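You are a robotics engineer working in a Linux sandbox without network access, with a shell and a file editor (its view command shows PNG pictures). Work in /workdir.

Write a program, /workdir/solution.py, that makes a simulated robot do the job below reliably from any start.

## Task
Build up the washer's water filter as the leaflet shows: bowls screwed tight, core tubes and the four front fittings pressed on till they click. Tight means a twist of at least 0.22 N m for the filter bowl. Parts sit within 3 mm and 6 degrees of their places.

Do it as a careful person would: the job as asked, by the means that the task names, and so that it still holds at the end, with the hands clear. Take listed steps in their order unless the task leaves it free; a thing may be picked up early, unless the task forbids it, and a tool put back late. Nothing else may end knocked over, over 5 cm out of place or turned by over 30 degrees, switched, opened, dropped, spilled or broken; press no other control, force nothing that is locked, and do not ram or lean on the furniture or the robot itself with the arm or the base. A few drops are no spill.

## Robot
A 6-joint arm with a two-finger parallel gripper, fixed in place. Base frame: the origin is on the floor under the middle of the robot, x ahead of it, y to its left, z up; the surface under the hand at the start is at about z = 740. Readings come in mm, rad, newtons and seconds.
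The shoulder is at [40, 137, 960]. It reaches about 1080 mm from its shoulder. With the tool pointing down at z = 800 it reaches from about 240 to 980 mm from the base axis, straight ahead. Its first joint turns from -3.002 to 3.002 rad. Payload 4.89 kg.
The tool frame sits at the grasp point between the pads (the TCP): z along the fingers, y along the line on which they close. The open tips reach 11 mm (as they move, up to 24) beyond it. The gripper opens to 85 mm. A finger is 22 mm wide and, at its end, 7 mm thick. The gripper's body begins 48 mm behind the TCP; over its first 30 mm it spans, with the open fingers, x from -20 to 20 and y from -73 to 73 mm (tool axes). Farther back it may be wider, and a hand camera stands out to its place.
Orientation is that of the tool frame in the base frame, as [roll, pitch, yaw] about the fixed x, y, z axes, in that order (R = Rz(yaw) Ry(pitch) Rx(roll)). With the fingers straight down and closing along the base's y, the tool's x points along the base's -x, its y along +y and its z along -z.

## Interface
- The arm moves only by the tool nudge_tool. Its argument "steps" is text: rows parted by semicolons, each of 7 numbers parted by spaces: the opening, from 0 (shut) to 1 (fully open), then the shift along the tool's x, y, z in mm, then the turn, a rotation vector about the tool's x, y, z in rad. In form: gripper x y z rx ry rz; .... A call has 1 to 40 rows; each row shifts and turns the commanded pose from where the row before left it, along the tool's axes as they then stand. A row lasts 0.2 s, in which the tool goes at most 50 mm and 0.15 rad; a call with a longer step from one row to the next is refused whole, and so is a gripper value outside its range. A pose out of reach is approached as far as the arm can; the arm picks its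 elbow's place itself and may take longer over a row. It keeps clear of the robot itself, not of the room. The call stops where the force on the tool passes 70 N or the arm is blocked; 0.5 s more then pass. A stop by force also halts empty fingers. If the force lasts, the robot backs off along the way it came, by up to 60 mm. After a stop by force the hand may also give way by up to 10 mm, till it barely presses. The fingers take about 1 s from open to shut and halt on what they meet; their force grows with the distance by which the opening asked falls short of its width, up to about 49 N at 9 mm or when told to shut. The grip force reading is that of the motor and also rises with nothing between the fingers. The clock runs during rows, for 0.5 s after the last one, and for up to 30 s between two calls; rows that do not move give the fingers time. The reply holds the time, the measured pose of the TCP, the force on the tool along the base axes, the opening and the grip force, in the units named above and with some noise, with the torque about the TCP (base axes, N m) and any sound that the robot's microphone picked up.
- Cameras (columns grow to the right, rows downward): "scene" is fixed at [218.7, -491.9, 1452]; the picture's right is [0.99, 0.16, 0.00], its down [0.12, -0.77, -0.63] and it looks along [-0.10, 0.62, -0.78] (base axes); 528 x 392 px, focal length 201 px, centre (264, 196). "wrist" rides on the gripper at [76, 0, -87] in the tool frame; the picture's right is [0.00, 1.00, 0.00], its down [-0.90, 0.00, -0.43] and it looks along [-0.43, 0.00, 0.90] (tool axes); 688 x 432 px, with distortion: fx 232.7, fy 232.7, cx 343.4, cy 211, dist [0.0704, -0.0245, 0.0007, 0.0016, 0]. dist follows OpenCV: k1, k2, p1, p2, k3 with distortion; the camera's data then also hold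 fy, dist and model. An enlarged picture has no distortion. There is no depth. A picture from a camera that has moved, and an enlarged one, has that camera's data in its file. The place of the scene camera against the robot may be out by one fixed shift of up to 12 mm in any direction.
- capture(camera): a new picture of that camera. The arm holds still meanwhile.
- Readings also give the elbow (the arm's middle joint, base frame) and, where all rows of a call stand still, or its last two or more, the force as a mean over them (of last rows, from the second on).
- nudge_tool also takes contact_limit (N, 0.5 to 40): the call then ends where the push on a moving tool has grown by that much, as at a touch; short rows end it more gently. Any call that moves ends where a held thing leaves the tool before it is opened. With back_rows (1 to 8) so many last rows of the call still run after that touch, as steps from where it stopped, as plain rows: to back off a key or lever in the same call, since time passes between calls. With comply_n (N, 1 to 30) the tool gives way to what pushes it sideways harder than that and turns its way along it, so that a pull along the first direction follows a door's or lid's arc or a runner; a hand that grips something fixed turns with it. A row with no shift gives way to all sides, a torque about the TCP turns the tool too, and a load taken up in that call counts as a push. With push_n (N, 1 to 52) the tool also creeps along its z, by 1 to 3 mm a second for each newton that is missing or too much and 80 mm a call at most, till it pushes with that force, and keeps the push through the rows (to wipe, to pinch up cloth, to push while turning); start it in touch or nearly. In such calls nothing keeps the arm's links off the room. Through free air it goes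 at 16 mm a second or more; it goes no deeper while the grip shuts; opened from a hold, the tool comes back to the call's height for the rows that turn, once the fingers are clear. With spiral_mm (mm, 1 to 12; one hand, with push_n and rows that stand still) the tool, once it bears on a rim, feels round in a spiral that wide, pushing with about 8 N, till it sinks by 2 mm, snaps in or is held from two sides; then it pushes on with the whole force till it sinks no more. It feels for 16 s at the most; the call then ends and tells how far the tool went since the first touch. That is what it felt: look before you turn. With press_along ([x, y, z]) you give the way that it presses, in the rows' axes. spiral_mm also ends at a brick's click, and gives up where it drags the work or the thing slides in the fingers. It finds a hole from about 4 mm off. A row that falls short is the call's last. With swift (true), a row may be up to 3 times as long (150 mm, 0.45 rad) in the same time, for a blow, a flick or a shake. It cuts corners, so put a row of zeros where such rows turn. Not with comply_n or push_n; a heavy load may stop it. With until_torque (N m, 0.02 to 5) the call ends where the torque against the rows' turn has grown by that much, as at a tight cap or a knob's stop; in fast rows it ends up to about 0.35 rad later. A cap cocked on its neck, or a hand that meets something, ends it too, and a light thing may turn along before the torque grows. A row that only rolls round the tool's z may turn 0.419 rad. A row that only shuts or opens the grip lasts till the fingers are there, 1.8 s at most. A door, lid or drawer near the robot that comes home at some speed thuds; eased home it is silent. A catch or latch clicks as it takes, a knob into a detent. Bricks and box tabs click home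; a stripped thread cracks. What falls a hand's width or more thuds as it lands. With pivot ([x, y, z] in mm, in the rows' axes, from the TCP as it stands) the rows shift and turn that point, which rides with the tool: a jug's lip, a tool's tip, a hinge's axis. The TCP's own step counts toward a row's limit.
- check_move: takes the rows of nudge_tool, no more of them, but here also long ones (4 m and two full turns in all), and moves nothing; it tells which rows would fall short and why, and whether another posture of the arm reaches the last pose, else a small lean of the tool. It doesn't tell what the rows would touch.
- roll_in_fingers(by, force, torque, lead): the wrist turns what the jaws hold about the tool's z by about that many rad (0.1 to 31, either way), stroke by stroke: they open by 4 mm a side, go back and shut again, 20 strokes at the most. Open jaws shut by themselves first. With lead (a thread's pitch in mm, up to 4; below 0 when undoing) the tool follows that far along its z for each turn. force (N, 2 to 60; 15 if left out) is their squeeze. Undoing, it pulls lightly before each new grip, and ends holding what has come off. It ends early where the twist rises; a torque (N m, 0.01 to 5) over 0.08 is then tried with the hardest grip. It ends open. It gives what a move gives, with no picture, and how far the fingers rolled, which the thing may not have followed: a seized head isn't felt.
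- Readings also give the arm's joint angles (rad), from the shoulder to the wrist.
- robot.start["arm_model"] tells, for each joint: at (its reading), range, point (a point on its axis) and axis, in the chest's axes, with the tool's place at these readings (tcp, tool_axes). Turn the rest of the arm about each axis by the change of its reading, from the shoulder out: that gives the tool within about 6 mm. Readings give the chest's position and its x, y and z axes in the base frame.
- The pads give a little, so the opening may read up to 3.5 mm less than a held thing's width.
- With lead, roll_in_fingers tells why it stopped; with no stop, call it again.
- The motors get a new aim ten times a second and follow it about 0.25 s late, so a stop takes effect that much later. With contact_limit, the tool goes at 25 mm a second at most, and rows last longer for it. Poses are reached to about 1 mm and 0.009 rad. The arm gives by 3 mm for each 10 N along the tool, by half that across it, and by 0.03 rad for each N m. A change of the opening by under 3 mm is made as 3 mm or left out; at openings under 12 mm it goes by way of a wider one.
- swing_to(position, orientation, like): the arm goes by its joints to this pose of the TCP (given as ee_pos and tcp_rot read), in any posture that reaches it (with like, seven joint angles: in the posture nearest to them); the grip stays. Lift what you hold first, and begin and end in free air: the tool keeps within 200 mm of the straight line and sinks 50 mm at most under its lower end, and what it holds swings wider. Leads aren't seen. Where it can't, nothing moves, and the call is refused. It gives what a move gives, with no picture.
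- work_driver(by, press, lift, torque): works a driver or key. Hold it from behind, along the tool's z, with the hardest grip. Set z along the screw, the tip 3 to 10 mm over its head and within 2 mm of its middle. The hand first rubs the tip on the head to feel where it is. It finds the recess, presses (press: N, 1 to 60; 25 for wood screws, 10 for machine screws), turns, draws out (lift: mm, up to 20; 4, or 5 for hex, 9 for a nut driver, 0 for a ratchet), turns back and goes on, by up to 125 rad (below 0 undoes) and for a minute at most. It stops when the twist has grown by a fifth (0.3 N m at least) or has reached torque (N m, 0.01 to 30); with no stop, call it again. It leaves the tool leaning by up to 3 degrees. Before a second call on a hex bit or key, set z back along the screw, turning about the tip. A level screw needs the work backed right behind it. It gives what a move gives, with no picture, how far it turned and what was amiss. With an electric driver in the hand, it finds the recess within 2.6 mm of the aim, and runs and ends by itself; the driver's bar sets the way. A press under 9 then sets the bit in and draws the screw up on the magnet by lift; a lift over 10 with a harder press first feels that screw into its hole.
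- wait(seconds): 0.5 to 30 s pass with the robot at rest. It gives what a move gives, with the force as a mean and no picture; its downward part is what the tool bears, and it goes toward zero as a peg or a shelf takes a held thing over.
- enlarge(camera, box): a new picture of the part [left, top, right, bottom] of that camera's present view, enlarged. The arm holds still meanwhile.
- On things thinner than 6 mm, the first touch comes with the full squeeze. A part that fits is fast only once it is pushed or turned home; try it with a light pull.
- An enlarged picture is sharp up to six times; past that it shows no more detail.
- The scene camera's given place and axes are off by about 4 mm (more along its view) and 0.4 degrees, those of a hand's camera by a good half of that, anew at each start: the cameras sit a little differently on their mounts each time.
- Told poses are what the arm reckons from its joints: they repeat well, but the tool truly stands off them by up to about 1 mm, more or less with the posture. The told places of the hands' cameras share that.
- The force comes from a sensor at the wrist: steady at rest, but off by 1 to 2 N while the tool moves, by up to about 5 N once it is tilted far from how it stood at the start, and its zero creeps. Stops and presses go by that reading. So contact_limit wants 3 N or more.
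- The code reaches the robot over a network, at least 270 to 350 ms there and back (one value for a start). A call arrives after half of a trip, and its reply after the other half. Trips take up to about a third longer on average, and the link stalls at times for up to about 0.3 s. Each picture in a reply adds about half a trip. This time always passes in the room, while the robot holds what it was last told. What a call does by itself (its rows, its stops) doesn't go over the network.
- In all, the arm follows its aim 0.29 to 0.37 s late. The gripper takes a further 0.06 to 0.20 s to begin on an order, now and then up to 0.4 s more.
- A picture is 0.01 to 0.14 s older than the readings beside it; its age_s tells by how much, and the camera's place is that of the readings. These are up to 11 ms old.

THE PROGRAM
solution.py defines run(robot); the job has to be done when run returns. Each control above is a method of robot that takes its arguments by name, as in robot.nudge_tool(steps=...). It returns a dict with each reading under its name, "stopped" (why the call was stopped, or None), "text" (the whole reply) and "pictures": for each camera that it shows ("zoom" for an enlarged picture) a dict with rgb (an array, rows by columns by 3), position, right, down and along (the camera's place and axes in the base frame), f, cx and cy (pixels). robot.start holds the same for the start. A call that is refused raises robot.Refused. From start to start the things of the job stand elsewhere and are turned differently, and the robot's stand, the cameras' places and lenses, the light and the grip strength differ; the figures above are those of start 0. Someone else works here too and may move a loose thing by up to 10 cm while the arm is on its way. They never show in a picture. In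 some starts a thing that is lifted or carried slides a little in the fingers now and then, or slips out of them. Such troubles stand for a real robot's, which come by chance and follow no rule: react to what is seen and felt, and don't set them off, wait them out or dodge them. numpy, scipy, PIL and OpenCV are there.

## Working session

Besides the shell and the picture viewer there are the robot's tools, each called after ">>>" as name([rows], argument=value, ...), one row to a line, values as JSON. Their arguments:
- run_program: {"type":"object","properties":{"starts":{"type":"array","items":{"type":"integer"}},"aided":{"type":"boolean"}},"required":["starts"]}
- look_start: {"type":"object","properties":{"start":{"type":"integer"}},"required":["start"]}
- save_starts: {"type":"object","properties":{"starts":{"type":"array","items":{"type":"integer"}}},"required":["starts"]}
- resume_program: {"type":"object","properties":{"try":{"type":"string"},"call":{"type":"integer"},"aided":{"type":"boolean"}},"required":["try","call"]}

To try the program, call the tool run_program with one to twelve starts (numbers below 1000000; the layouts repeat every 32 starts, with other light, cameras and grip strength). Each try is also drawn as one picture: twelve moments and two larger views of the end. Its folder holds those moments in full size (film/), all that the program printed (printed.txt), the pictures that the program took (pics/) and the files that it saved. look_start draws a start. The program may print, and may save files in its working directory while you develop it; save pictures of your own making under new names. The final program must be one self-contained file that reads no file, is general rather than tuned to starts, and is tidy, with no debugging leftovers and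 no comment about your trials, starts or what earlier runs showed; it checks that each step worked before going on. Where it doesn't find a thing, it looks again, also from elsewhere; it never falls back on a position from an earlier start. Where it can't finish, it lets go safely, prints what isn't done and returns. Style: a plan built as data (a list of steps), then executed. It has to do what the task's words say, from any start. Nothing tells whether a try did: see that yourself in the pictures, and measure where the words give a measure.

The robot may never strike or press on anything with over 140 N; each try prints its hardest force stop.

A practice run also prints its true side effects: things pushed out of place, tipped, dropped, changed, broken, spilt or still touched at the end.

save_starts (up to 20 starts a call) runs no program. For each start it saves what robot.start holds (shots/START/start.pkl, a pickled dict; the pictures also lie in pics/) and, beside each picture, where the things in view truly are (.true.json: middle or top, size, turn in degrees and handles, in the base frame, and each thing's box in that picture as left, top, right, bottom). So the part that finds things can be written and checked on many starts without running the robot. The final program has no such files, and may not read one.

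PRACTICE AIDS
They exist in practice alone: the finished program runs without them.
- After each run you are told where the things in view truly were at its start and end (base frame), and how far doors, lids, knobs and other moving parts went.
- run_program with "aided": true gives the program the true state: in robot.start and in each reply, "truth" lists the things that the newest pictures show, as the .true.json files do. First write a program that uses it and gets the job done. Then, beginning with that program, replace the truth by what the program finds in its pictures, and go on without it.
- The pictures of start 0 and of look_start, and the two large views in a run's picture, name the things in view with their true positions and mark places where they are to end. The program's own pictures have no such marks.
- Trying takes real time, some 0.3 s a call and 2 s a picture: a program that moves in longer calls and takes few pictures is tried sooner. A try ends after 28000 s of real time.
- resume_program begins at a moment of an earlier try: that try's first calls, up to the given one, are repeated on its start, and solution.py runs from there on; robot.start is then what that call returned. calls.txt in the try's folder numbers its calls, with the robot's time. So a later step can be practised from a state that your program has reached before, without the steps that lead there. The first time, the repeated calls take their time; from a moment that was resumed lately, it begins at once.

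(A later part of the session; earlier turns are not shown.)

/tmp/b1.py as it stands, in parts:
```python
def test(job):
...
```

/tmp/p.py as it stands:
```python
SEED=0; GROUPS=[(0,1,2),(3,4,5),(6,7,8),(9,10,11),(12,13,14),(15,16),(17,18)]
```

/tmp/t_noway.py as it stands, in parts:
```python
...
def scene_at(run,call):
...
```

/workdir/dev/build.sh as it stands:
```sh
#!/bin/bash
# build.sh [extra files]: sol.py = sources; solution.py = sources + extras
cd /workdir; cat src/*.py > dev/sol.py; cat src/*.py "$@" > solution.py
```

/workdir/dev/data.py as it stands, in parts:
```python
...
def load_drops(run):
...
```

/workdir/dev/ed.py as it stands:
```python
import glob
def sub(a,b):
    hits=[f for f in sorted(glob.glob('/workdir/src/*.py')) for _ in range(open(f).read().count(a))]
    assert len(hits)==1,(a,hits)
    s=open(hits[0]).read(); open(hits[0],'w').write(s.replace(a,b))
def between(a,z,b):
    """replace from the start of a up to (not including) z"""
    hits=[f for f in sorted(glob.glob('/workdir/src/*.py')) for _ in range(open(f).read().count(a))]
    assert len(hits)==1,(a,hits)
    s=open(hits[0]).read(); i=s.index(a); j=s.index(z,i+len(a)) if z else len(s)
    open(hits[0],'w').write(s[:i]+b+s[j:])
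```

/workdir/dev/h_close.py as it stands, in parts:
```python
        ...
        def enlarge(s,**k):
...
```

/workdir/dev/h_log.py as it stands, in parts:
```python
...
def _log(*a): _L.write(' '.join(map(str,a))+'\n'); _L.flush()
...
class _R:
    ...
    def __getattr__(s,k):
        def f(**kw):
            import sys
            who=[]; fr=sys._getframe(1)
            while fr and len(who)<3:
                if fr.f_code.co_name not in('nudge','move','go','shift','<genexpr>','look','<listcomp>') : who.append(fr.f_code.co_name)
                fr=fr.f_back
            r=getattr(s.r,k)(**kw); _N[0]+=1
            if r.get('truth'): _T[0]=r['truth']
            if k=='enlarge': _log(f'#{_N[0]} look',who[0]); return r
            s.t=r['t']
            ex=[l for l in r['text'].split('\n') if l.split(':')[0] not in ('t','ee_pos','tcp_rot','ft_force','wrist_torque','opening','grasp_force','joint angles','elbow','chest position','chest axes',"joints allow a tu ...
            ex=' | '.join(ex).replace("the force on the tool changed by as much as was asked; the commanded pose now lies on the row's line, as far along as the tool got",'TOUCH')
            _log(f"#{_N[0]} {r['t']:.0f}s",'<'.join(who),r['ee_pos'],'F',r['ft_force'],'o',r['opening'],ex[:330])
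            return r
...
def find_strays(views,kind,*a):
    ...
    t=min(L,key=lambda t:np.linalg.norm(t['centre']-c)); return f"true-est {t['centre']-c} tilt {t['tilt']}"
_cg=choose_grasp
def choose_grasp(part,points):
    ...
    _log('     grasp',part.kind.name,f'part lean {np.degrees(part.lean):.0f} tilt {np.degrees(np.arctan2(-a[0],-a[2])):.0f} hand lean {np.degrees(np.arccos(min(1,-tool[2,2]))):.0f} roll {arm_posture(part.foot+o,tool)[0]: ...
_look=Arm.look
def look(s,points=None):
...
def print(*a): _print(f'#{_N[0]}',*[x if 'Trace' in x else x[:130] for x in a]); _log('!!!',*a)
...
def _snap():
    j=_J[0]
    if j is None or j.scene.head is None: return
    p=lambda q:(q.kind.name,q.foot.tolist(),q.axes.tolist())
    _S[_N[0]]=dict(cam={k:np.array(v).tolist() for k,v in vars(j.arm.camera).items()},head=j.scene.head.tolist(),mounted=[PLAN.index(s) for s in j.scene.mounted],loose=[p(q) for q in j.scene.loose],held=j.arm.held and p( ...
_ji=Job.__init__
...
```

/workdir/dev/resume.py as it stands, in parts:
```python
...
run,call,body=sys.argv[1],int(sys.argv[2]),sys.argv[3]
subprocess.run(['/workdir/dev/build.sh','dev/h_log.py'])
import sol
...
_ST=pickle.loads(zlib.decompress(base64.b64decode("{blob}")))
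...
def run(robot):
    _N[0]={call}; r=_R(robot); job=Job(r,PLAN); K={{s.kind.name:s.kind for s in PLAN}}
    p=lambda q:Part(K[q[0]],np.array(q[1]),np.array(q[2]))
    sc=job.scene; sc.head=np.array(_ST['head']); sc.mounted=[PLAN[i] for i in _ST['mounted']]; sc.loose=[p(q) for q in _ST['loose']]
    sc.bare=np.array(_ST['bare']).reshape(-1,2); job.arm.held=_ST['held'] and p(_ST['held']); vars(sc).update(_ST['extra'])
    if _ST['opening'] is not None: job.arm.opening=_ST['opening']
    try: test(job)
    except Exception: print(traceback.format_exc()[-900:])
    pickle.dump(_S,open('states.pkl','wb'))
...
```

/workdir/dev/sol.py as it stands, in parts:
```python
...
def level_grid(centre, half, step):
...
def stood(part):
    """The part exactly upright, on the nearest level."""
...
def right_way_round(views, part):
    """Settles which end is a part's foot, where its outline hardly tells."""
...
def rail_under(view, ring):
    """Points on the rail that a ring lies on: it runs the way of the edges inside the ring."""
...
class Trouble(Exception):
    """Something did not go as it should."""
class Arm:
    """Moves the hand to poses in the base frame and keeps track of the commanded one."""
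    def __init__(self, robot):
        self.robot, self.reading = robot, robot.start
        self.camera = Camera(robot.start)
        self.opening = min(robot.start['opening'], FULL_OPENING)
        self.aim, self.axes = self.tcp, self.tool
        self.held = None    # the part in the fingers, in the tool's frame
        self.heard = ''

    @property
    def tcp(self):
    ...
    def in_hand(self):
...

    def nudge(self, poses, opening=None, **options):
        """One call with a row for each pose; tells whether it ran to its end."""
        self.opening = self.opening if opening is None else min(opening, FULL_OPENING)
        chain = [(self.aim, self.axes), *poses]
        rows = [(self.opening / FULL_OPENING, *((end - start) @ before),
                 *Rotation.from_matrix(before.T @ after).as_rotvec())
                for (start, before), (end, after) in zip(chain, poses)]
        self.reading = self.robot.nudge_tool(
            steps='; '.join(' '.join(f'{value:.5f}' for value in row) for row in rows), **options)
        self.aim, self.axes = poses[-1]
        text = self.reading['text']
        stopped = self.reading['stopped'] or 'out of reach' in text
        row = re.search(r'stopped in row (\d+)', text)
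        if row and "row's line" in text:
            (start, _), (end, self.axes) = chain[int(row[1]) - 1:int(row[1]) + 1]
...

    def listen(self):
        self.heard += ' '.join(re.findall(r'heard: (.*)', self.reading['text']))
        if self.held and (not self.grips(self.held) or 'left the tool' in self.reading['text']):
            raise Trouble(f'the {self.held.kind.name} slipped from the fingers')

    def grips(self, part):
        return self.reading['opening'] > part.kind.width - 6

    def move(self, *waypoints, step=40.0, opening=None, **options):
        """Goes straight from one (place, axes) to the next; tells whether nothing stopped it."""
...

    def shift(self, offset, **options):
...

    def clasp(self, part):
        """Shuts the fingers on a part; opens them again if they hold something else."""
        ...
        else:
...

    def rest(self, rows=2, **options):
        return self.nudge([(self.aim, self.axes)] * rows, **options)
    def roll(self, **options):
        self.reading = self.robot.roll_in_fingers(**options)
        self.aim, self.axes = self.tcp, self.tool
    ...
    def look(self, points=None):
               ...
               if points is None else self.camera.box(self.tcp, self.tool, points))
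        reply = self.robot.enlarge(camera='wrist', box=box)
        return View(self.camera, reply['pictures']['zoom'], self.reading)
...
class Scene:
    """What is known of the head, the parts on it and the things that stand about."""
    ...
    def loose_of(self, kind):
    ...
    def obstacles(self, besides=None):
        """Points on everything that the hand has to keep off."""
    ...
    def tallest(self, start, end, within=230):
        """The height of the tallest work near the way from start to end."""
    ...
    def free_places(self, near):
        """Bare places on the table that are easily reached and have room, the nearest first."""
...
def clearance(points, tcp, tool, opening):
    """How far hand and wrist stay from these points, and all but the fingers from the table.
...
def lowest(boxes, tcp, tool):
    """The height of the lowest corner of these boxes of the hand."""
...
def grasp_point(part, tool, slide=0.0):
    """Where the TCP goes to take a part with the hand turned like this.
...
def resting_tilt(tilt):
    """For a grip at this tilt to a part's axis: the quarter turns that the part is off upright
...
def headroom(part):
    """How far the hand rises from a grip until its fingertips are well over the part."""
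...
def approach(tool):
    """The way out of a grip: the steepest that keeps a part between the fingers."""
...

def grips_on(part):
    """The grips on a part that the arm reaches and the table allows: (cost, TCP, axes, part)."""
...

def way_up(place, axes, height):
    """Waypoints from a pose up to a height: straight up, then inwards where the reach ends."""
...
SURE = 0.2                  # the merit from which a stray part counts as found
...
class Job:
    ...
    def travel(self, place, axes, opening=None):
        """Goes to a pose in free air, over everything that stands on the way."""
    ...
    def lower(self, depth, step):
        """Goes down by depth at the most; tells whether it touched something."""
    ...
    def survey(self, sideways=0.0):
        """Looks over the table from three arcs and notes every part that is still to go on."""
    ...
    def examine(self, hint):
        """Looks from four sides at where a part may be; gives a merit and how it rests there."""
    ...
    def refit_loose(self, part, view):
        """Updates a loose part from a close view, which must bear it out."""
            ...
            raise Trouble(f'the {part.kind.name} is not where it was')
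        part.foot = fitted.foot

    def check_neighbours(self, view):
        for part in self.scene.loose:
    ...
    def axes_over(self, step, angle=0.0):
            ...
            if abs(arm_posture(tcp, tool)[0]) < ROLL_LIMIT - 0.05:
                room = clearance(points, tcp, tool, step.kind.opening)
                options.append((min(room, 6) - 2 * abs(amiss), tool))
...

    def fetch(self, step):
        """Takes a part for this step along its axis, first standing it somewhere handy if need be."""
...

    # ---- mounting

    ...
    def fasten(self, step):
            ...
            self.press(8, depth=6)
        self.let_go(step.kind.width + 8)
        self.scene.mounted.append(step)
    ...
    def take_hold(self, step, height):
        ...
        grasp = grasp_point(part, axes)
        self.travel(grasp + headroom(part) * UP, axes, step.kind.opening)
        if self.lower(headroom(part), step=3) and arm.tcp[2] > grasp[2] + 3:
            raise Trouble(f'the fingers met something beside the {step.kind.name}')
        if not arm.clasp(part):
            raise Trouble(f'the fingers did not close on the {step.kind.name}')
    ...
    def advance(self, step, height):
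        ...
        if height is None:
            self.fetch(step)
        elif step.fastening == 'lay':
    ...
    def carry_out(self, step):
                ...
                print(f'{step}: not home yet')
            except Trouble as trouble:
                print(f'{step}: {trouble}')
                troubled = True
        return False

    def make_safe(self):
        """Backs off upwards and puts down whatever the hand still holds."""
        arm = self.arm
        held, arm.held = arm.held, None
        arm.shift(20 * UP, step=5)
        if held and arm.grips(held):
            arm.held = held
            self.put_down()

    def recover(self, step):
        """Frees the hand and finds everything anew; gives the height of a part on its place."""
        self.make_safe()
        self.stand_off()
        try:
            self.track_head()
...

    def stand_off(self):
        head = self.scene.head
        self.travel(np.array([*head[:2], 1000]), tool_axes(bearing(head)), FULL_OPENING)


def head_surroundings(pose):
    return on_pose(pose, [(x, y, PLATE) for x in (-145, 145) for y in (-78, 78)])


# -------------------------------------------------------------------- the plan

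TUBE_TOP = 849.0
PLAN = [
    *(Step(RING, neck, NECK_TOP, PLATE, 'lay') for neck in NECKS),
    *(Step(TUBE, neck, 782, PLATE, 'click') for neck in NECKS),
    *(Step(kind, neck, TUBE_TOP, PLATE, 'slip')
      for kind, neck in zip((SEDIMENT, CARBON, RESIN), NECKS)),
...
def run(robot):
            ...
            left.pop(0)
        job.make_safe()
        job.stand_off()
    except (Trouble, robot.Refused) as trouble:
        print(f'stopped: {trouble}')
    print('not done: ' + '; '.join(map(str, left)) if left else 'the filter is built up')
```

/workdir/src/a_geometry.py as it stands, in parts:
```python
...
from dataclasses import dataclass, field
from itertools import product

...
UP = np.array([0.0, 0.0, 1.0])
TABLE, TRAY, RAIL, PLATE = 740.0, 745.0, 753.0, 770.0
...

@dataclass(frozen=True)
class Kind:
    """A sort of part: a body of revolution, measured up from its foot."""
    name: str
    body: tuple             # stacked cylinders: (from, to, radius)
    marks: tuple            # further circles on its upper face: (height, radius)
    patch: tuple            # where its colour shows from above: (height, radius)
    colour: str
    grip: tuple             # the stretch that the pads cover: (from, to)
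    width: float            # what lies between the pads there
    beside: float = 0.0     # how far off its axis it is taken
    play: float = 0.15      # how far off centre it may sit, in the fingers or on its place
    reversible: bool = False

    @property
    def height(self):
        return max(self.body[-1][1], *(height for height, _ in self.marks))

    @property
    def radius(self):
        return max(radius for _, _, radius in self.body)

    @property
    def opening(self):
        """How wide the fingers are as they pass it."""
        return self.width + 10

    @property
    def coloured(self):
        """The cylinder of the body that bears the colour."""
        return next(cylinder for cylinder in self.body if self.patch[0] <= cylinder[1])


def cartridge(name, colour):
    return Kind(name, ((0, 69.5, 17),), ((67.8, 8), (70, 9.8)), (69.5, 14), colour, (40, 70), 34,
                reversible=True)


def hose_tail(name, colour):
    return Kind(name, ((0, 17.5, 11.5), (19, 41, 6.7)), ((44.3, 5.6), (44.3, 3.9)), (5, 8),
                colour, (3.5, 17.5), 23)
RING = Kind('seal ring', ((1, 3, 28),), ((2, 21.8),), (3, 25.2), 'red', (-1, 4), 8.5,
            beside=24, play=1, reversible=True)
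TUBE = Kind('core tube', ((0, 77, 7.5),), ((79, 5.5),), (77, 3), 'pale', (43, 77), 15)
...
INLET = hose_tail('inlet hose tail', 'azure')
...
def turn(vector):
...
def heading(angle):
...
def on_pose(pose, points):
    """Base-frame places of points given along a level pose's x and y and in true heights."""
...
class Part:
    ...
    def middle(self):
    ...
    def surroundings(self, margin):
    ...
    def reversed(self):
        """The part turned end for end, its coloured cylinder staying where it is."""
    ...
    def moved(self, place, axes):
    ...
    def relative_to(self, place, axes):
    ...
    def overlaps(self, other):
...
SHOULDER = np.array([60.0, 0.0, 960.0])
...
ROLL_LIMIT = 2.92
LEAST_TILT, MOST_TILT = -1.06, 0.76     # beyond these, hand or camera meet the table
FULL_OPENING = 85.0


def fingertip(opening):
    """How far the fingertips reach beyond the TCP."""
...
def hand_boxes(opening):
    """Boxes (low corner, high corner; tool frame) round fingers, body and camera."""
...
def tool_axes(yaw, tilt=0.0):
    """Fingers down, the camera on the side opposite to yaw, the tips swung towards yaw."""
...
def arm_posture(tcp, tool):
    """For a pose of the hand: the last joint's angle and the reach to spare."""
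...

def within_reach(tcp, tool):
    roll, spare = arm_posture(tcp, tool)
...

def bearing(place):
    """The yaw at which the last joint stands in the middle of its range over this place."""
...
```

```bash
cd /workdir/dev && cp -r ../src /tmp/src_bak034 && python - <<'E'
from ed import *
between('''    @property
    def opening(self):
        """How wide the fingers are''','''    @property
    def coloured''','')
sub('FULL_OPENING = 85.0\n','FULL_OPENING = 85.0\nGAP = 10.0              # how much wider than a part the fingers are as they pass it\n')
between('def grips_on(part):','def way_up','''@dataclass(frozen=True)
class Grip:
    """A way to take a part."""
    tcp: np.ndarray
    tool: np.ndarray
    width: float            # what lies between the pads
    opening: float          # how wide they are before they shut
    bother: float           # how much handling it leaves to do

    @cached_property
    def cost(self):
        lean = np.arccos(np.clip(-self.tool[2, 2], -1, 1))
        return self.bother + 12 * lean + 2 * abs(arm_posture(self.tcp, self.tool)[0])


def grips_on(part):
    """The grips in which a part can be mounted, or else stood up in a turn or two."""
    kind = part.kind
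    tilts = [0.15 * count for count in range(-17, 16) if abs(count) != 1] + [np.pi]
    for way in (part, part.reversed()) if kind.reversible else (part,):
        frame = turn(np.arctan2(*way.axes[1::-1, 2]) * UP) @ turn([0, way.lean, 0])
        slides = (0, 15, 30) if kind.height > 60 and way.lean > 0.5 else (0,)
        for tilt, spin in product(tilts, np.radians(np.arange(0, 360, 6))):
            tool = frame @ tool_axes(spin, tilt)
            if -tool[2, 2] > np.cos(LEAST_TILT) and abs(tool[2, 1]) < 0.5:
                bother = (20 + 20 * resting_tilt(tilt)[0] + 8 * min(abs(tilt), 1.5)
                          + 30 * abs(tool[2, 1]) if tilt else 0)
                for slide in slides:
                    yield Grip(grasp_point(way, tool, slide), tool, kind.width, kind.width + GAP,
                               bother + slide / 10)


def pinches_on(part):
    """Grips that only serve to shift a lying part: across its widest cylinder, or end to end."""
    kind, axis = part.kind, part.axes[:, 2]
    low, high, radius = max(kind.body, key=lambda cylinder: cylinder[2])
    holds = [(height, 0, 2 * radius, 0) for height in np.arange(low - 4, high + 5, 6)]
    holds += [(kind.height / 2, aside, kind.height, np.pi / 2) for aside in (-6, -3, 0, 3, 6)]
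    for hold, back, tilt in product(holds, (0, np.pi), (-0.6, -0.3, 0, 0.3, 0.6)):
        height, aside, width, spin = hold
        if abs(axis[2]) < 0.6 and width < FULL_OPENING - GAP and kind is not RING:
            yaw, point = np.arctan2(axis[1], axis[0]) + spin + back, part.foot + height * axis
            depth = (min(point[2] - part.bottom - 2, 8) - 11 * abs(np.sin(tilt))) / np.cos(tilt)
            tool = tool_axes(yaw, tilt)
            tcp = point + aside * heading(yaw) + (depth - fingertip(width)) * tool[:, 2]
            yield Grip(tcp, tool, width, width + 7,
                       abs(height - kind.height / 2) / 4 + abs(aside) + 4 * spin)


def choose_grip(part, ways, scene):
    """The best of the grips that the arm reaches and that are clear of everything; or None."""
    points, best, least = scene.obstacles(besides=part), None, np.inf
    for grip in sorted(ways(part), key=lambda grip: grip.cost):
        if grip.cost - 15 > least:
            break
        tips = lowest(hand_boxes(grip.opening)[:6], grip.tcp, grip.tool)
        if tips > max(part.bottom - 3, TABLE - 2) and within_reach(grip.tcp, grip.tool, rise=60):
            room = clearance(points, grip.tcp, grip.tool, grip.opening)
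            cost = grip.cost + 30 * (room < 2) - room
            if room > 0 and cost < least:
                best, least = grip, cost
    return best


def choose_part(kind, scene):
    """The part to take next and the ways to grip it: one of this kind, or what is in its way."""
    parts = sorted(scene.loose_of(kind),
                   key=lambda part: (part.lean == 0, np.linalg.norm(part.foot - SHOULDER)))
    nearest = sorted(scene.loose, key=lambda other: np.linalg.norm(other.middle - parts[0].middle))
    for ways, part in (*product((grips_on, pinches_on), parts),
                       *product((grips_on, pinches_on), nearest[1:3])):
        if choose_grip(part, ways, scene):
            return part, ways
    raise Trouble(f'no way to take the {kind.name}')


def choose_rest(held, tilt, scene, near):
    """A pose of the hand, at this tilt, that puts a held part on a free place of the table."""
    points, turns = scene.obstacles(), sorted(np.radians(np.arange(-150, 151, 30)), key=abs)
    for place, amiss in product(scene.free_places(near)[::25], turns):
        tool = tool_axes(bearing(place) + amiss, tilt)
        part = held.moved(np.zeros(3), tool)
        tcp = np.array([*(place - part.middle[:2]), TABLE - part.bottom])
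        if (within_reach(tcp, tool, rise=120)
                and clearance(points, tcp + 15 * UP, tool, FULL_OPENING) > 14):
            return tcp, tool
    raise Trouble('no free place on the table')


''')
sub('from itertools import product','from functools import cached_property\nfrom itertools import product')
between('def within_reach','def bearing','''def within_reach(tcp, tool, rise=0.0):
    """Whether the arm reaches a pose, and can rise from it by so much."""
    postures = [arm_posture(tcp + height * UP, tool) for height in {0.0, rise}]
    return np.hypot(*tcp[:2]) > 330 and all(spare > 0 and abs(roll) < ROLL_LIMIT
                                            for roll, spare in postures)


''')
between('    def listen(self):','    def move(self','''    def listen(self):
        self.heard += ' '.join(re.findall(r'heard: (.*)', self.reading['text']))
        if self.held and (self.reading['opening'] < self.span - 5
                          or 'left the tool' in self.reading['text']):
            lost, self.held = self.held, None
            raise Trouble(f'the {lost.kind.name} slipped from the fingers')

''')
sub('''        self.heard = ''

    @property''','''        self.span = 0.0     # how wide they stood as they shut on it
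        self.heard = ''

    @property''')
between('    def clasp(self','    def rest(self','''    def clasp(self, part, width):
        """Shuts the fingers on this width of a part; opens them again if they find another."""
        before = self.opening
        self.grip(0)
        self.span = self.reading['opening']
        if abs(self.span - width) > 3.5:
            self.grip(before)
            return False
        self.held = part.relative_to(self.tcp, self.tool)
        if part.kind.reversible and self.held.axes[2, 2] > 0:
            self.held = self.held.reversed()
        self.held.foot[1] -= self.held.middle[1] + part.kind.beside
        if part.kind.beside:
            self.held.foot[0] -= self.held.middle[0]
        return True

    def let_go(self):
        """Eases off until the hand bears on nothing, and opens it."""
        if np.linalg.norm(self.aim - self.tcp) > 1.5:
            self.move((self.tcp + 0.1 * (self.aim - self.tcp), self.axes), step=4)
        self.held = None
        self.grip(self.span + 8.5)

''')
between('    def fetch(self','    # ---- mounting','''    def fetch(self, kind):
        """Takes a part along its axis, first freeing it or standing it up if need be."""
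        arm, scene = self.arm, self.scene
        for _ in range(8):
            for sideways in (0.12, -0.12):
                if not scene.loose_of(kind):
                    self.survey(sideways)
            if not scene.loose_of(kind):
                raise Trouble(f'no {kind.name} was found')
            part, ways = choose_part(kind, scene)
            self.take(part, ways)
            if part.kind is kind and arm.held.axes[2, 2] < -0.995:
                return
            merit, laid = 1.0, self.put_down(stand_up=ways is grips_on)
            if part.lean > 0:
                merit, laid = self.examine(laid)
            if merit > SURE / 2:
                scene.loose.append(laid)
        raise Trouble(f'the {kind.name} would not stand up')

    def take(self, part, ways):
        """Grips a loose part and lifts it, in another way if the fingers meet something."""
        arm, scene = self.arm, self.scene
        for _ in range(4):
            if self.close_on(part, *self.hover(part, ways)):
                scene.loose.remove(part)
                arm.shift(25 * UP, step=8)
                return
            tips = [(0, side * (arm.opening / 2 + 4), fingertip(arm.opening)) for side in (-1, 1)]
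            scene.fixtures.append(arm.tcp + tips @ arm.tool.T)
            arm.shift(headroom(part) * approach(arm.axes), step=8)
        raise Trouble(f'the fingers do not get at the {part.kind.name}')

    def hover(self, part, ways):
        """Brings the open fingers just over a loose part, looking at it on the way.

        Gives the way from the part's foot to where the TCP is to take it, and its width there."""
        arm, scene = self.arm, self.scene
        for look in (True, False):
            grip = choose_grip(part, ways, scene)
            if grip is None:
                raise Trouble(f'no way to take the {part.kind.name}')
            offset, rise = grip.tcp - part.foot, headroom(part) * approach(grip.tool)
            over = grip.tcp + rise
            height = max(over[2] + 40, scene.tallest(over, over) + 45)
            self.travel(*way_up(over, grip.tool, height)[-1], grip.opening)
            if look:
                view = arm.look()
                self.refit_loose(part, view)
                self.check_neighbours(view)
                if part.lean > 0 or part.foot[2] != RAIL:
                    break
                scene.fixtures.append(rail_under(view, part))
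        if not arm.move((part.foot + offset + rise, grip.tool), step=5, contact_limit=4):
            raise Trouble(f'something is in the way over the {part.kind.name}')
        self.refit_loose(part, arm.look(part.surroundings(14)))
        return offset, grip.width

    def close_on(self, part, offset, width):
        """Goes down round the part and shuts the fingers; tells whether they hold it."""
        arm, grasp = self.arm, part.foot + offset
        arm.move((grasp + headroom(part) * approach(arm.axes), arm.axes))
        if not arm.move((grasp, arm.axes), step=3, contact_limit=4):
            if arm.tcp[2] > grasp[2] + 3:
                return False
            grasp[2] = arm.tcp[2] + fingertip(width) - fingertip(arm.opening)
        self.refit_loose(part, arm.look(part.surroundings(10)))
        grasp[:2] = (part.foot + offset)[:2]
        arm.shift(grasp - arm.tcp, step=3, contact_limit=6)
        return arm.clasp(part, width)

    def put_down(self, stand_up):
        """Puts the held part on the table, as upright as can be or as it hangs; gives it there."""
        arm = self.arm
        axis = arm.held.axes[:, 2] if stand_up else UP @ arm.axes
        _, tilt = resting_tilt(np.arctan2(-axis[0], -axis[2]))
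        tcp, tool = choose_rest(arm.held, tilt, self.scene, near=arm.tcp)
        self.travel(tcp + 35 * UP, tool)
        if not self.lower(55, step=2):
            raise Trouble('the table was not felt')
        part = arm.in_hand()
        arm.let_go()
        arm.shift(headroom(part) * UP, step=8)
        return stood(part) if part.lean < 0.1 else part

''')
sub('''        part.foot = fitted.foot

    def check''','''        part.foot = np.array([*fitted.foot[:2], part.foot[2]])

    def check''')
sub('self.let_go(step.kind.width + 8)','arm.let_go()')
sub('self.fetch(step)','self.fetch(step.kind)')
sub('clearance(points, tcp, tool, step.kind.opening)','clearance(points, tcp, tool, step.kind.width + GAP)')
sub('axes, step.kind.opening)','axes, step.kind.width + GAP)')
sub('if not arm.clasp(part):','if not arm.clasp(part, step.kind.width):')
between('    def make_safe(self):','    def recover','''    def make_safe(self):
        """Backs off upwards and puts down whatever the hand still holds."""
        self.arm.shift(20 * UP, step=5)
        if self.arm.held:
            self.put_down(stand_up=self.arm.held.axes[2, 2] < -0.995)

''')
E
cd /workdir; python - <<'E'
s=open('dev/h_log.py').read()
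i=s.index('_cg=choose_grasp'); j=s.index('_look=Arm.look')
s=s[:i]+'''_cg=choose_grip
def choose_grip(part,ways,scene):
    import sys
    g=_cg(part,ways,scene)
    if g is None: _log('     grasp none',part.kind.name,ways.__name__); return g
    a=part.axes[:,2]@g.tool
    if sys._getframe(1).f_code.co_name=='hover': _log('     grasp',part.kind.name,ways.__name__,f'w {g.width:.0f} part lean {np.degrees(part.lean):.0f} tilt {np.degrees(np.arctan2(-a[0],-a[2])):.0f} hand lean {np.degrees(np.arccos(min(1,-g.tool[2,2]))):.0f} roll {arm_posture(g.tcp,g.tool)[0]:.1f} room {clearance(scene.obstacles(part),g.tcp,g.tool,g.opening):.1f}')
    return g
'''+s[j:]
s=s.replace("opening=j.arm.opening,","opening=j.arm.opening,span=j.arm.span,")
open('dev/h_log.py','w').write(s)
s=open('dev/resume.py').read()
s=s.replace("    try: test(job)","    job.arm.span=_ST.get('span',0)\n    try: test(job)")
open('dev/resume.py','w').write(s)
E
dev/build.sh dev/h_log.py
cat > /tmp/t_ways.py <<'E'
import sys; sys.path.insert(0,'/tmp')
from t_noway import *
def show(sc,kind):
    t=time.time()
    try:
        p,ways=choose_part(kind,sc); g=choose_grip(p,ways,sc); a=p.axes[:,2]@g.tool
        return f'{p.kind.name} lean {np.degrees(p.lean):.0f} {ways.__name__} w {g.width:.0f} tilt {np.degrees(np.arctan2(-a[0],-a[2])):.0f} hand {np.degrees(np.arccos(min(1,-g.tool[2,2]))):.0f} room {clearance(sc.obstacles(p),g.tcp,g.tool,g.opening):.1f} {time.time()-t:.0f}s'
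    except Trouble as e: return str(e)
for run,call,kind in (('034_start2',299,TUBE),('034_start5',1159,INLET)):
    sc=scene_at(run,call); print(show(sc,kind))
    sc.loose=[p for p in sc.loose if p.kind is not kind or p.lean>0.1]; print('  alone',show(sc,kind))
for s in (1,2,5,13,14,20):
    D=load_drops(f'032_start{s}')
    for d in D['drops']:
        sc=Scene(); sc.head=D['head']; sc.rim=np.array([[1,0,-2000.]]); kind=KN[d['kind']]
        F=find_strays(d['views'],kind,level_grid(d['centre'],75,2.5),sc,2)
        p=right_way_round(d['views'],F[0][1]); sc.loose=[q for q in D['known'] if q.kind is not kind and not q.overlaps(p)]+[p]
        print(s,kind.name,round(F[0][0],2),'->',show(sc,kind),flush=True)
E
python /tmp/t_ways.py
```

```text
core tube lean 0 grips_on w 15 tilt -0 hand 0 room 15.0 1s
  alone core tube lean 90 pinches_on w 15 tilt 90 hand 0 room 13.8 1s
inlet hose tail lean 107 pinches_on w 44 tilt -146 hand 34 room 12.1 0s
  alone inlet hose tail lean 107 pinches_on w 44 tilt -146 hand 34 room 12.1 0s
1 seal ring 0.61 -> seal ring lean 62 grips_on w 8 tilt -43 hand 19 room 8.0 0s
1 core tube 0.65 -> core tube lean 94 grips_on w 15 tilt 43 hand 51 room 15.0 0s
1 resin cartridge 0.67 -> resin cartridge lean 0 grips_on w 34 tilt -0 hand 0 room 11.6 1s
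1 cartridge cap 0.79 -> cartridge cap lean 179 grips_on w 33 tilt -146 hand 34 room 10.9 0s
2 seal ring 0.79 -> seal ring lean 0 grips_on w 8 tilt -0 hand 0 room 15.0 0s
2 core tube 0.71 -> core tube lean 0 grips_on w 15 tilt 0 hand 0 room 15.0 0s
2 carbon cartridge 0.58 -> resin cartridge lean 0 grips_on w 34 tilt -0 hand 0 room 14.8 2s
2 filter bowl 0.5 -> filter bowl lean 92 grips_on w 51 tilt 43 hand 49 room 15.0 0s
5 seal ring 0.68 -> seal ring lean 55 grips_on w 8 tilt -0 hand 55 room 15.0 0s
5 core tube 0.63 -> core tube lean 84 grips_on w 15 tilt -60 hand 24 room 15.0 0s
5 sediment cartridge 0.48 -> sediment cartridge lean 83 grips_on w 34 tilt -60 hand 23 room 15.0 0s
5 cartridge cap 0.66 -> cartridge cap lean 0 grips_on w 33 tilt 0 hand 0 room 15.0 0s
5 filter bowl 0.36 -> filter bowl lean 92 grips_on w 51 tilt -60 hand 32 room 15.0 0s
13 seal ring 0.69 -> seal ring lean 4 grips_on w 8 tilt 0 hand 4 room 5.2 0s
13 core tube 0.65 -> core tube lean 0 grips_on w 15 tilt 0 hand 0 room 15.0 0s
13 sediment cartridge 0.42 -> sediment cartridge lean 90 grips_on w 34 tilt -137 hand 47 room 15.0 0s
13 cartridge cap 0.76 -> cartridge cap lean 0 grips_on w 33 tilt 0 hand 0 room 6.8 0s
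13 filter bowl 0.4 -> filter bowl lean 92 grips_on w 51 tilt 43 hand 49 room 15.0 0s
14 core tube 0.72 -> core tube lean 0 grips_on w 15 tilt 0 hand 0 room 15.0 0s
14 carbon cartridge 0.62 -> carbon cartridge lean 90 grips_on w 34 tilt -52 hand 42 room 2.2 1s
14 cartridge cap 0.76 -> cartridge cap lean 0 grips_on w 33 tilt 0 hand 0 room 6.4 0s
14 filter bowl 0.51 -> filter bowl lean 81 grips_on w 51 tilt 43 hand 38 room 15.0 0s
20 seal ring 0.78 -> seal ring lean 13 grips_on w 8 tilt 0 hand 13 room 15.0 0s
20 core tube 0.65 -> core tube lean 0 grips_on w 15 tilt 0 hand 0 room 15.0 0s
20 resin cartridge 0.62 -> resin cartridge lean 83 grips_on w 34 tilt 43 hand 40 room 15.0 0s
20 cartridge cap 0.64 -> cartridge cap lean 160 grips_on w 33 tilt -146 hand 15 room 14.1 0s
20 filter bowl 0.56 -> filter bowl lean 101 grips_on w 51 tilt 112 hand 10 room 15.0 0s
```

```bash
cd /workdir/dev && python - <<'E'
from ed import *
sub('''    def nudge(self, poses''','''    def call(self, control, **arguments):
        try:
            return getattr(self.robot, control)(**arguments)
        except self.robot.Refused as refusal:
            raise Trouble(f'{control} was refused: {refusal}') from refusal

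    def nudge(self, poses''')
sub('''        self.reading = self.robot.nudge_tool(
            steps='; '.join(' '.join(f'{value:.5f}' for value in row) for row in rows), **options)
''','''        steps = '; '.join(' '.join(f'{value:.5f}' for value in row) for row in rows)
        self.reading = self.call('nudge_tool', steps=steps, **options)
''')
sub("self.robot.roll_in_fingers(**options)","self.call('roll_in_fingers', **options)")
sub("self.robot.enlarge(camera='wrist', box=box)","self.call('enlarge', camera='wrist', box=box)")
sub('''    def stand_off(self):
        head = self.scene.head
        self.travel(np.array([*head[:2], 1000]), tool_axes(bearing(head)), FULL_OPENING)
''','''    def stand_off(self):
        """Leaves the hand empty and open, high over the head."""
        arm, head = self.arm, self.scene.head
        arm.shift(20 * UP, step=5)
        if arm.held:
            self.put_down(stand_up=arm.held.axes[2, 2] < -0.995)
        if head is not None:
            self.travel(on_pose(head, (0, 0, 1000)), tool_axes(bearing(head)), FULL_OPENING)

    def finish(self):
        for _ in range(3):
            try:
                return self.stand_off()
            except Trouble as trouble:
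                print(f'clearing the hand: {trouble}')
''')
between('    def make_safe(self):','    def recover','')
sub('''        self.make_safe()
        self.stand_off()
        try:''','''        self.stand_off()
        try:''')
between('''        job.make_safe()
''','''    print('not done''','''    except Trouble as trouble:
        print(trouble)
    job.finish()
''')
E
cd /workdir; sed -i "s/not in('nudge','move'/not in('call','nudge','move'/" dev/h_log.py; dev/build.sh dev/h_log.py dev/h_inject.py /tmp/p.py; python -c "import sys; sys.path.insert(0,'dev'); import sol"
```

```text
(no output)
```

>>> run_program(starts=[2,5,7,11,23,30], aided=true)

```text
start 2: the program ran to its end; ended at 5562 s after 2430 calls; force stops 0; side effects: none; picture: runs/035_start2/film.png
truly, at the start (base frame, mm): filter head middle [668.0, 180.0, 763.0], turned -146.0 degrees; seal ring middle [374.0, 445.0, 755.0], turned -45.0 degrees; sediment cartridge middle [651.0, 481.0, 780.0], turned -45.0 degrees; cartridge cap middle [477.0, 548.0, 752.0], turned -45.0 degrees; seal ring middle [435.0, 385.0, 755.0], turned -45.0 degrees; carbon cartridge middle [530.0, 601.0, 780.0], turned -45.0 degrees; cartridge cap middle [537.0, 488.0, 752.0], turned -45.0 degrees; seal ring middle [495.0, 325.0, 755.0], turned -45.0 degrees; resin cartridge middle [590.0, 541.0, 780.0], turned -45.0 degrees; cartridge cap middle [598.0, 428.0, 752.0], turned -45.0 degrees; core tube middle [428.0, 498.0, 784.0], turned -45.0 degrees; filter bowl middle [951.0, 159.0, 793.0], turned -45.0 degrees; core tube middle [488.0, 438.0, 784.0], turned -45.0 degrees; filter bowl middle [1011.0, 99.0, 793.0], turned -45.0 degrees; core tube middle [548.0, 378.0, 784.0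], turned -45.0 degrees; filter bowl middle [1071.0, 39.0, 793.0], turned -45.0 degrees
truly, at the end (base frame, mm): filter head middle [668.0, 181.0, 763.0], turned -146.0 degrees; sediment cartridge middle [754.0, 206.0, 805.0], turned -113.0 degrees; cartridge cap middle [613.0, 111.0, 847.0], turned -143.0 degrees; carbon cartridge middle [684.0, 158.0, 805.0], turned -143.0 degrees; cartridge cap middle [754.0, 206.0, 847.0], turned -136.0 degrees; resin cartridge middle [613.0, 110.0, 805.0], turned -153.0 degrees; cartridge cap middle [684.0, 158.0, 847.0], turned 59.0 degrees; filter bowl middle [754.0, 205.0, 822.0], turned -25.0 degrees; filter bowl middle [683.0, 158.0, 822.0], turned -111.0 degrees; filter bowl middle [613.0, 111.0, 822.0], turned -106.0 degrees; inlet hose tail middle [727.0, 273.0, 796.0], turned -90.0 degrees; outlet hose tail middle [606.0, 101.0, 893.0], turned -62.0 degrees; pressure gauge middle [672.0, 236.0, 790.0], turned -80.0 degrees; shut-off wheel middle [615.0, 198.0, 789.0], turned 142.0 degrees; filter leaflet middle [903.0, 422.0, 873.0], turned -45.0 degrees; bowl tray middle [940.0, 28.0, 748.0], turned -45.0 degrees
#96 seal ring at +0 mm along the head: DROPPED
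#167 seal ring at +0 mm along the head: the seal ring is not where it was
#321 core tube at +0 mm along the head: DROPPED
#525 resin cartridge at +85 mm along the head: DROPPED
#669 cartridge cap at +0 mm along the head: DROPPED
#915 cartridge cap at +0 mm along the head: the cartridge cap would not stand up
#1094 filter bowl at -85 mm along the head: DROPPED
#1202 filter bowl at +0 mm along the head: the filter bowl is not where it was
#1391 shut-off wheel at +34 mm along the head: DROPPED
#1586 outlet hose tail at +100 mm along the head: DROPPED
#1702 outlet hose tail at +100 mm along the head: no outlet hose tail was found
#1823 outlet hose tail at +100 mm along the head: no outlet hose tail was found
#1945 outlet hose tail at +100 mm along the head: no outlet hose tail was found
#2067 outlet hose tail at +100 mm along the head: no outlet hose tail was found
#2187 outlet hose tail at +100 mm along the head: no outlet hose tail was found
#2306 outlet hose tail at +100 mm along the head: no outlet hose tail was found
#2428 outlet hose tail at +100 mm along the head: no outlet hose tail was found
#2430 not done: outlet hose tail at +100 mm along the head

start 5: the program ran to its end; ended at 3227 s after 1355 calls; force stops 0; side effects: none; picture: runs/035_start5/film.png
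truly, at the start (base frame, mm): filter head middle [722.0, 377.0, 763.0], turned -45.0 degrees; seal ring middle [374.0, 587.0, 755.0], turned -45.0 degrees; sediment cartridge middle [651.0, 622.0, 780.0], turned -45.0 degrees; cartridge cap middle [477.0, 689.0, 752.0], turned -45.0 degrees; seal ring middle [435.0, 527.0, 755.0], turned -45.0 degrees; carbon cartridge middle [530.0, 742.0, 780.0], turned -45.0 degrees; cartridge cap middle [537.0, 629.0, 752.0], turned -45.0 degrees; seal ring middle [495.0, 467.0, 755.0], turned -45.0 degrees; resin cartridge middle [590.0, 682.0, 780.0], turned -45.0 degrees; cartridge cap middle [598.0, 569.0, 752.0], turned -45.0 degrees; core tube middle [428.0, 640.0, 784.0], turned -45.0 degrees; filter bowl middle [951.0, 301.0, 793.0], turned -45.0 degrees; core tube middle [488.0, 580.0, 784.0], turned -45.0 degrees; filter bowl middle [1011.0, 240.0, 793.0], turned -45.0 degrees; core tube middle [548.0, 520.0, 784.0], turned -45.0 degrees; filter bowl middle [1071.0, 180.0, 793.0], turned -45.0 degrees
truly, at the end (base frame, mm): filter head middle [721.0, 377.0, 763.0], turned -45.0 degrees; seal ring middle [800.0, 337.0, 772.0], turned -49.0 degrees; sediment cartridge middle [681.0, 457.0, 805.0], turned -42.0 degrees; cartridge cap middle [801.0, 336.0, 847.0], turned -49.0 degrees; seal ring middle [740.0, 397.0, 772.0], turned -48.0 degrees; carbon cartridge middle [741.0, 397.0, 805.0], turned -49.0 degrees; cartridge cap middle [741.0, 397.0, 847.0], turned -43.0 degrees; resin cartridge middle [800.0, 336.0, 805.0], turned -63.0 degrees; cartridge cap middle [681.0, 457.0, 847.0], turned 36.0 degrees; filter bowl middle [681.0, 457.0, 822.0], turned -17.0 degrees; filter bowl middle [741.0, 397.0, 822.0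], turned -14.0 degrees; filter bowl middle [800.0, 336.0, 822.0], turned -13.0 degrees; inlet hose tail middle [620.0, 418.0, 796.0], turned 2.0 degrees; outlet hose tail middle [760.0, 276.0, 796.0], turned -1.0 degrees; pressure gauge middle [666.0, 371.0, 790.0], turned -88.0 degrees; shut-off wheel middle [714.0, 323.0, 789.0], turned -7.0 degrees
#84 seal ring at -85 mm along the head: DROPPED
#176 seal ring at -85 mm along the head: the seal ring is not where it was
#405 core tube at +85 mm along the head: DROPPED
#559 resin cartridge at +85 mm along the head: DROPPED
#676 cartridge cap at -85 mm along the head: DROPPED
#876 filter bowl at +0 mm along the head: DROPPED
#1036 pressure gauge at -34 mm along the head: DROPPED
#1218 inlet hose tail at -100 mm along the head: DROPPED
#1355 the filter is built up

start 7: the simulator could not run this start; take another

start 11: the program ran to its end; ended at 3139 s after 1362 calls; force stops 0; side effects: none; picture: runs/035_start11/film.png
truly, at the start (base frame, mm): filter head middle [667.0, 343.0, 763.0], turned -103.0 degrees; seal ring middle [374.0, 587.0, 755.0], turned -45.0 degrees; sediment cartridge middle [651.0, 622.0, 780.0], turned -45.0 degrees; cartridge cap middle [477.0, 689.0, 752.0], turned -45.0 degrees; seal ring middle [435.0, 527.0, 755.0], turned -45.0 degrees; carbon cartridge middle [530.0, 742.0, 780.0], turned -45.0 degrees; cartridge cap middle [537.0, 629.0, 752.0], turned -45.0 degrees; seal ring middle [495.0, 467.0, 755.0], turned -45.0 degrees; resin cartridge middle [590.0, 682.0, 780.0], turned -45.0 degrees; cartridge cap middle [598.0, 569.0, 752.0], turned -45.0 degrees; core tube middle [428.0, 640.0, 784.0], turned -45.0 degrees; filter bowl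 middle [951.0, 301.0, 793.0], turned -45.0 degrees; core tube middle [488.0, 580.0, 784.0], turned -45.0 degrees; filter bowl middle [1011.0, 240.0, 793.0], turned -45.0 degrees; core tube middle [548.0, 520.0, 784.0], turned -45.0 degrees; filter bowl middle [1071.0, 180.0, 793.0], turned -45.0 degrees
truly, at the end (base frame, mm): filter head middle [667.0, 343.0, 763.0], turned -103.0 degrees; seal ring middle [675.0, 255.0, 772.0], turned -100.0 degrees; sediment cartridge middle [713.0, 419.0, 805.0], turned -100.0 degrees; cartridge cap middle [675.0, 255.0, 847.0], turned -112.0 degrees; carbon cartridge middle [694.0, 337.0, 805.0], turned 13.0 degrees; cartridge cap middle [694.0, 337.0, 847.0], turned -100.0 degrees; resin cartridge middle [675.0, 255.0, 805.0], turned -100.0 degrees; cartridge cap middle [713.0, 420.0, 847.0], turned -94.0 degrees; filter bowl middle [713.0, 420.0, 822.0], turned -98.0 degrees; filter bowl middle [694.0, 337.0, 822.0], turned -76.0 degrees; filter bowl middle [675.0, 254.0, 822.0], turned 12.0 degrees; inlet hose tail middle [647.0, 451.0, 796.0], turned 3.0 degrees; outlet hose tail middle [602.0, 256.0, 796.0], turned -58.0 degrees; pressure gauge middle [632.0, 386.0, 790.0], turned -175.0 degrees; shut-off wheel middle [617.0, 320.0, 789.0], turned 20.0 degrees; filter leaflet middle [903.0, 563.0, 873.0], turned -45.0 degrees
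#63 seal ring at -85 mm along the head: DROPPED
#219 core tube at -85 mm along the head: DROPPED
#426 carbon cartridge at +0 mm along the head: DROPPED
#627 cartridge cap at +85 mm along the head: DROPPED
#821 filter bowl at +85 mm along the head: DROPPED
#972 shut-off wheel at +34 mm along the head: DROPPED
#1037 shut-off wheel at +34 mm along the head: the shut-off wheel slipped from the fingers
#1184 inlet hose tail at -100 mm along the head: DROPPED
#1342 outlet hose tail at +100 mm along the head: not home yet
#1362 the filter is built up

start 23: the program did not end by itself; ended at 3061 s after 1273 calls; force stops 0; side effects: none; picture: runs/035_start23/film.png
truly, at the start (base frame, mm): filter head middle [647.0, 359.0, 763.0], turned -128.0 degrees; seal ring middle [339.0, 552.0, 755.0], turned -45.0 degrees; sediment cartridge middle [615.0, 587.0, 780.0], turned -45.0 degrees; cartridge cap middle [442.0, 654.0, 752.0], turned -45.0 degrees; seal ring middle [399.0, 492.0, 755.0], turned -45.0 degrees; carbon cartridge middle [495.0, 707.0, 780.0], turned -45.0 degrees; cartridge cap middle [502.0, 594.0, 752.0], turned -45.0 degrees; seal ring middle [459.0, 431.0, 755.0], turned -45.0 degrees; resin cartridge middle [555.0, 647.0, 780.0], turned -45.0 degrees; cartridge cap middle [562.0, 534.0, 752.0], turned -45.0 degrees; core tube middle [392.0, 605.0, 784.0], turned -45.0 degrees; filter bowl middle [916.0, 266.0, 793.0], turned -45.0 degrees; core tube middle [452.0, 545.0, 784.0], turned -45.0 degrees; filter bowl middle [976.0, 205.0, 793.0], turned -45.0 degrees; core tube middle [512.0, 485.0, 784.0], turned -45.0 degrees; filter bowl middle [1036.0, 145.0, 793.0], turned -45.0 degrees
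truly, at the end (base frame, mm): filter head middle [647.0, 359.0, 763.0], turned -128.0 degrees; seal ring middle [617.0, 275.0, 772.0], turned 149.0 degrees; sediment cartridge middle [722.0, 408.0, 805.0], turned -125.0 degrees; cartridge cap middle [616.0, 275.0, 847.0], turned -129.0 degrees; seal ring middle [670.0, 342.0, 772.0], turned -127.0 degrees; carbon cartridge middle [669.0, 342.0, 805.0], turned -113.0 degrees; cartridge cap middle [669.0, 341.0, 847.0], turned -125.0 degrees; resin cartridge middle [616.0, 275.0, 805.0], turned -125.0 degrees; cartridge cap middle [722.0, 408.0, 847.0], turned -119.0 degrees; filter bowl middle [722.0, 408.0, 822.0], turned -101.0 degrees; filter bowl middle [669.0, 342.0, 822.0], turned -157.0 degrees; filter bowl middle [616.0, 275.0, 822.0], turned 169.0 degrees; inlet hose tail middle [676.0, 464.0, 796.0], turned -84.0 degrees; outlet hose tail middle [551.0, 307.0, 796.0], turned 18.0 degrees; pressure gauge middle [635.0, 412.0, 790.0], turned -75.0 degrees; shut-off wheel middle [592.0, 359.0, 789.0], turned -142.0 degrees
#130 seal ring at +85 mm along the head: DROPPED
#237 core tube at -85 mm along the head: DROPPED
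#425 carbon cartridge at +0 mm along the head: DROPPED
#623 cartridge cap at +85 mm along the head: DROPPED
#812 filter bowl at +85 mm along the head: DROPPED
#971 shut-off wheel at +34 mm along the head: DROPPED
#1135 outlet hose tail at +100 mm along the head: DROPPED
#1273 the filter is built up

start 30: the program did not end by itself; ended at 1684 s after 739 calls; force stops 0; side effects: none; picture: runs/035_start30/film.png
truly, at the start (base frame, mm): filter head middle [764.0, 243.0, 763.0], turned -130.0 degrees; seal ring middle [410.0, 481.0, 755.0], turned -45.0 degrees; sediment cartridge middle [686.0, 516.0, 780.0], turned -45.0 degrees; cartridge cap middle [512.0, 584.0, 752.0], turned -45.0 degrees; seal ring middle [470.0, 421.0, 755.0], turned -45.0 degrees; carbon cartridge middle [565.0, 637.0, 780.0], turned -45.0 degrees; cartridge cap middle [573.0, 523.0, 752.0], turned -45.0 degrees; seal ring middle [530.0, 361.0, 755.0], turned -45.0 degrees; resin cartridge middle [626.0, 577.0, 780.0], turned -45.0 degrees; cartridge cap middle [633.0, 463.0, 752.0], turned -45.0 degrees; core tube middle [463.0, 534.0, 784.0], turned -45.0 degrees; filter bowl middle [986.0, 195.0, 793.0], turned -45.0 degrees; core tube middle [523.0, 474.0, 784.0], turned -45.0 degrees; filter bowl middle [1046.0, 135.0, 793.0], turned -45.0 degrees; core tube middle [583.0, 414.0, 784.0], turned -45.0 degrees; filter bowl middle [1107.0, 75.0, 793.0], turned -45.0 degrees
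truly, at the end (base frame, mm): filter head middle [764.0, 243.0, 763.0], turned -130.0 degrees; cartridge cap middle [554.0, 501.0, 752.0], turned -41.0 degrees; seal ring middle [730.0, 160.0, 772.0], turned 82.0 degrees; resin cartridge middle [731.0, 159.0, 805.0], turned -117.0 degrees; filter bowl middle [1046.0, 135.0, 793.0], turned -45.0 degrees; filter bowl middle [1107.0, 75.0, 793.0], turned -45.0 degrees; inlet hose tail middle [856.0, 43.0, 767.0], turned -45.0 degrees; cartridge tray middle [544.0, 495.0, 747.0], turned -45.0 degrees; filter leaflet middle [938.0, 459.0, 873.0], turned -45.0 degrees
#97 seal ring at -85 mm along the head: DROPPED
#300 core tube at +0 mm along the head: DROPPED
#472 carbon cartridge at +0 mm along the head: DROPPED
#681 cartridge cap at +85 mm along the head: DROPPED
```

```bash
cd /workdir; ls; ls runs | tail -12; wc -l src/*; ls runs/035_start23 | head; tail -5 runs/035_start23/printed.txt; tail -5 runs/035_start30/printed.txt; free -g
```

```text
dev
pics
runs
shots
solution.py
src
start0
033_start28
033_start9
034_start1
034_start14
034_start2
034_start5
035_start11
035_start2
035_start23
035_start30
035_start5
035_start7
  266 src/a_geometry.py
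  310 src/b_vision.py
  259 src/c_finding.py
  133 src/d_arm.py
  257 src/e_scene.py
  471 src/f_job.py
   30 src/g_plan.py
 1726 total
calls.txt
film
film.png
log.txt
pics
printed.txt
solution.py
states.pkl
views.pkl
#623 cartridge cap at +85 mm along the head: DROPPED
#812 filter bowl at +85 mm along the head: DROPPED
#971 shut-off wheel at +34 mm along the head: DROPPED
#1135 outlet hose tail at +100 mm along the head: DROPPED
#1273 the filter is built up
#97 seal ring at -85 mm along the head: DROPPED
#300 core tube at +0 mm along the head: DROPPED
#472 carbon cartridge at +0 mm along the head: DROPPED
#681 cartridge cap at +85 mm along the head: DROPPED
               total        used        free      shared  buff/cache   available
Mem:               3           0           3           0           0           3
Swap:              0           0           0
```

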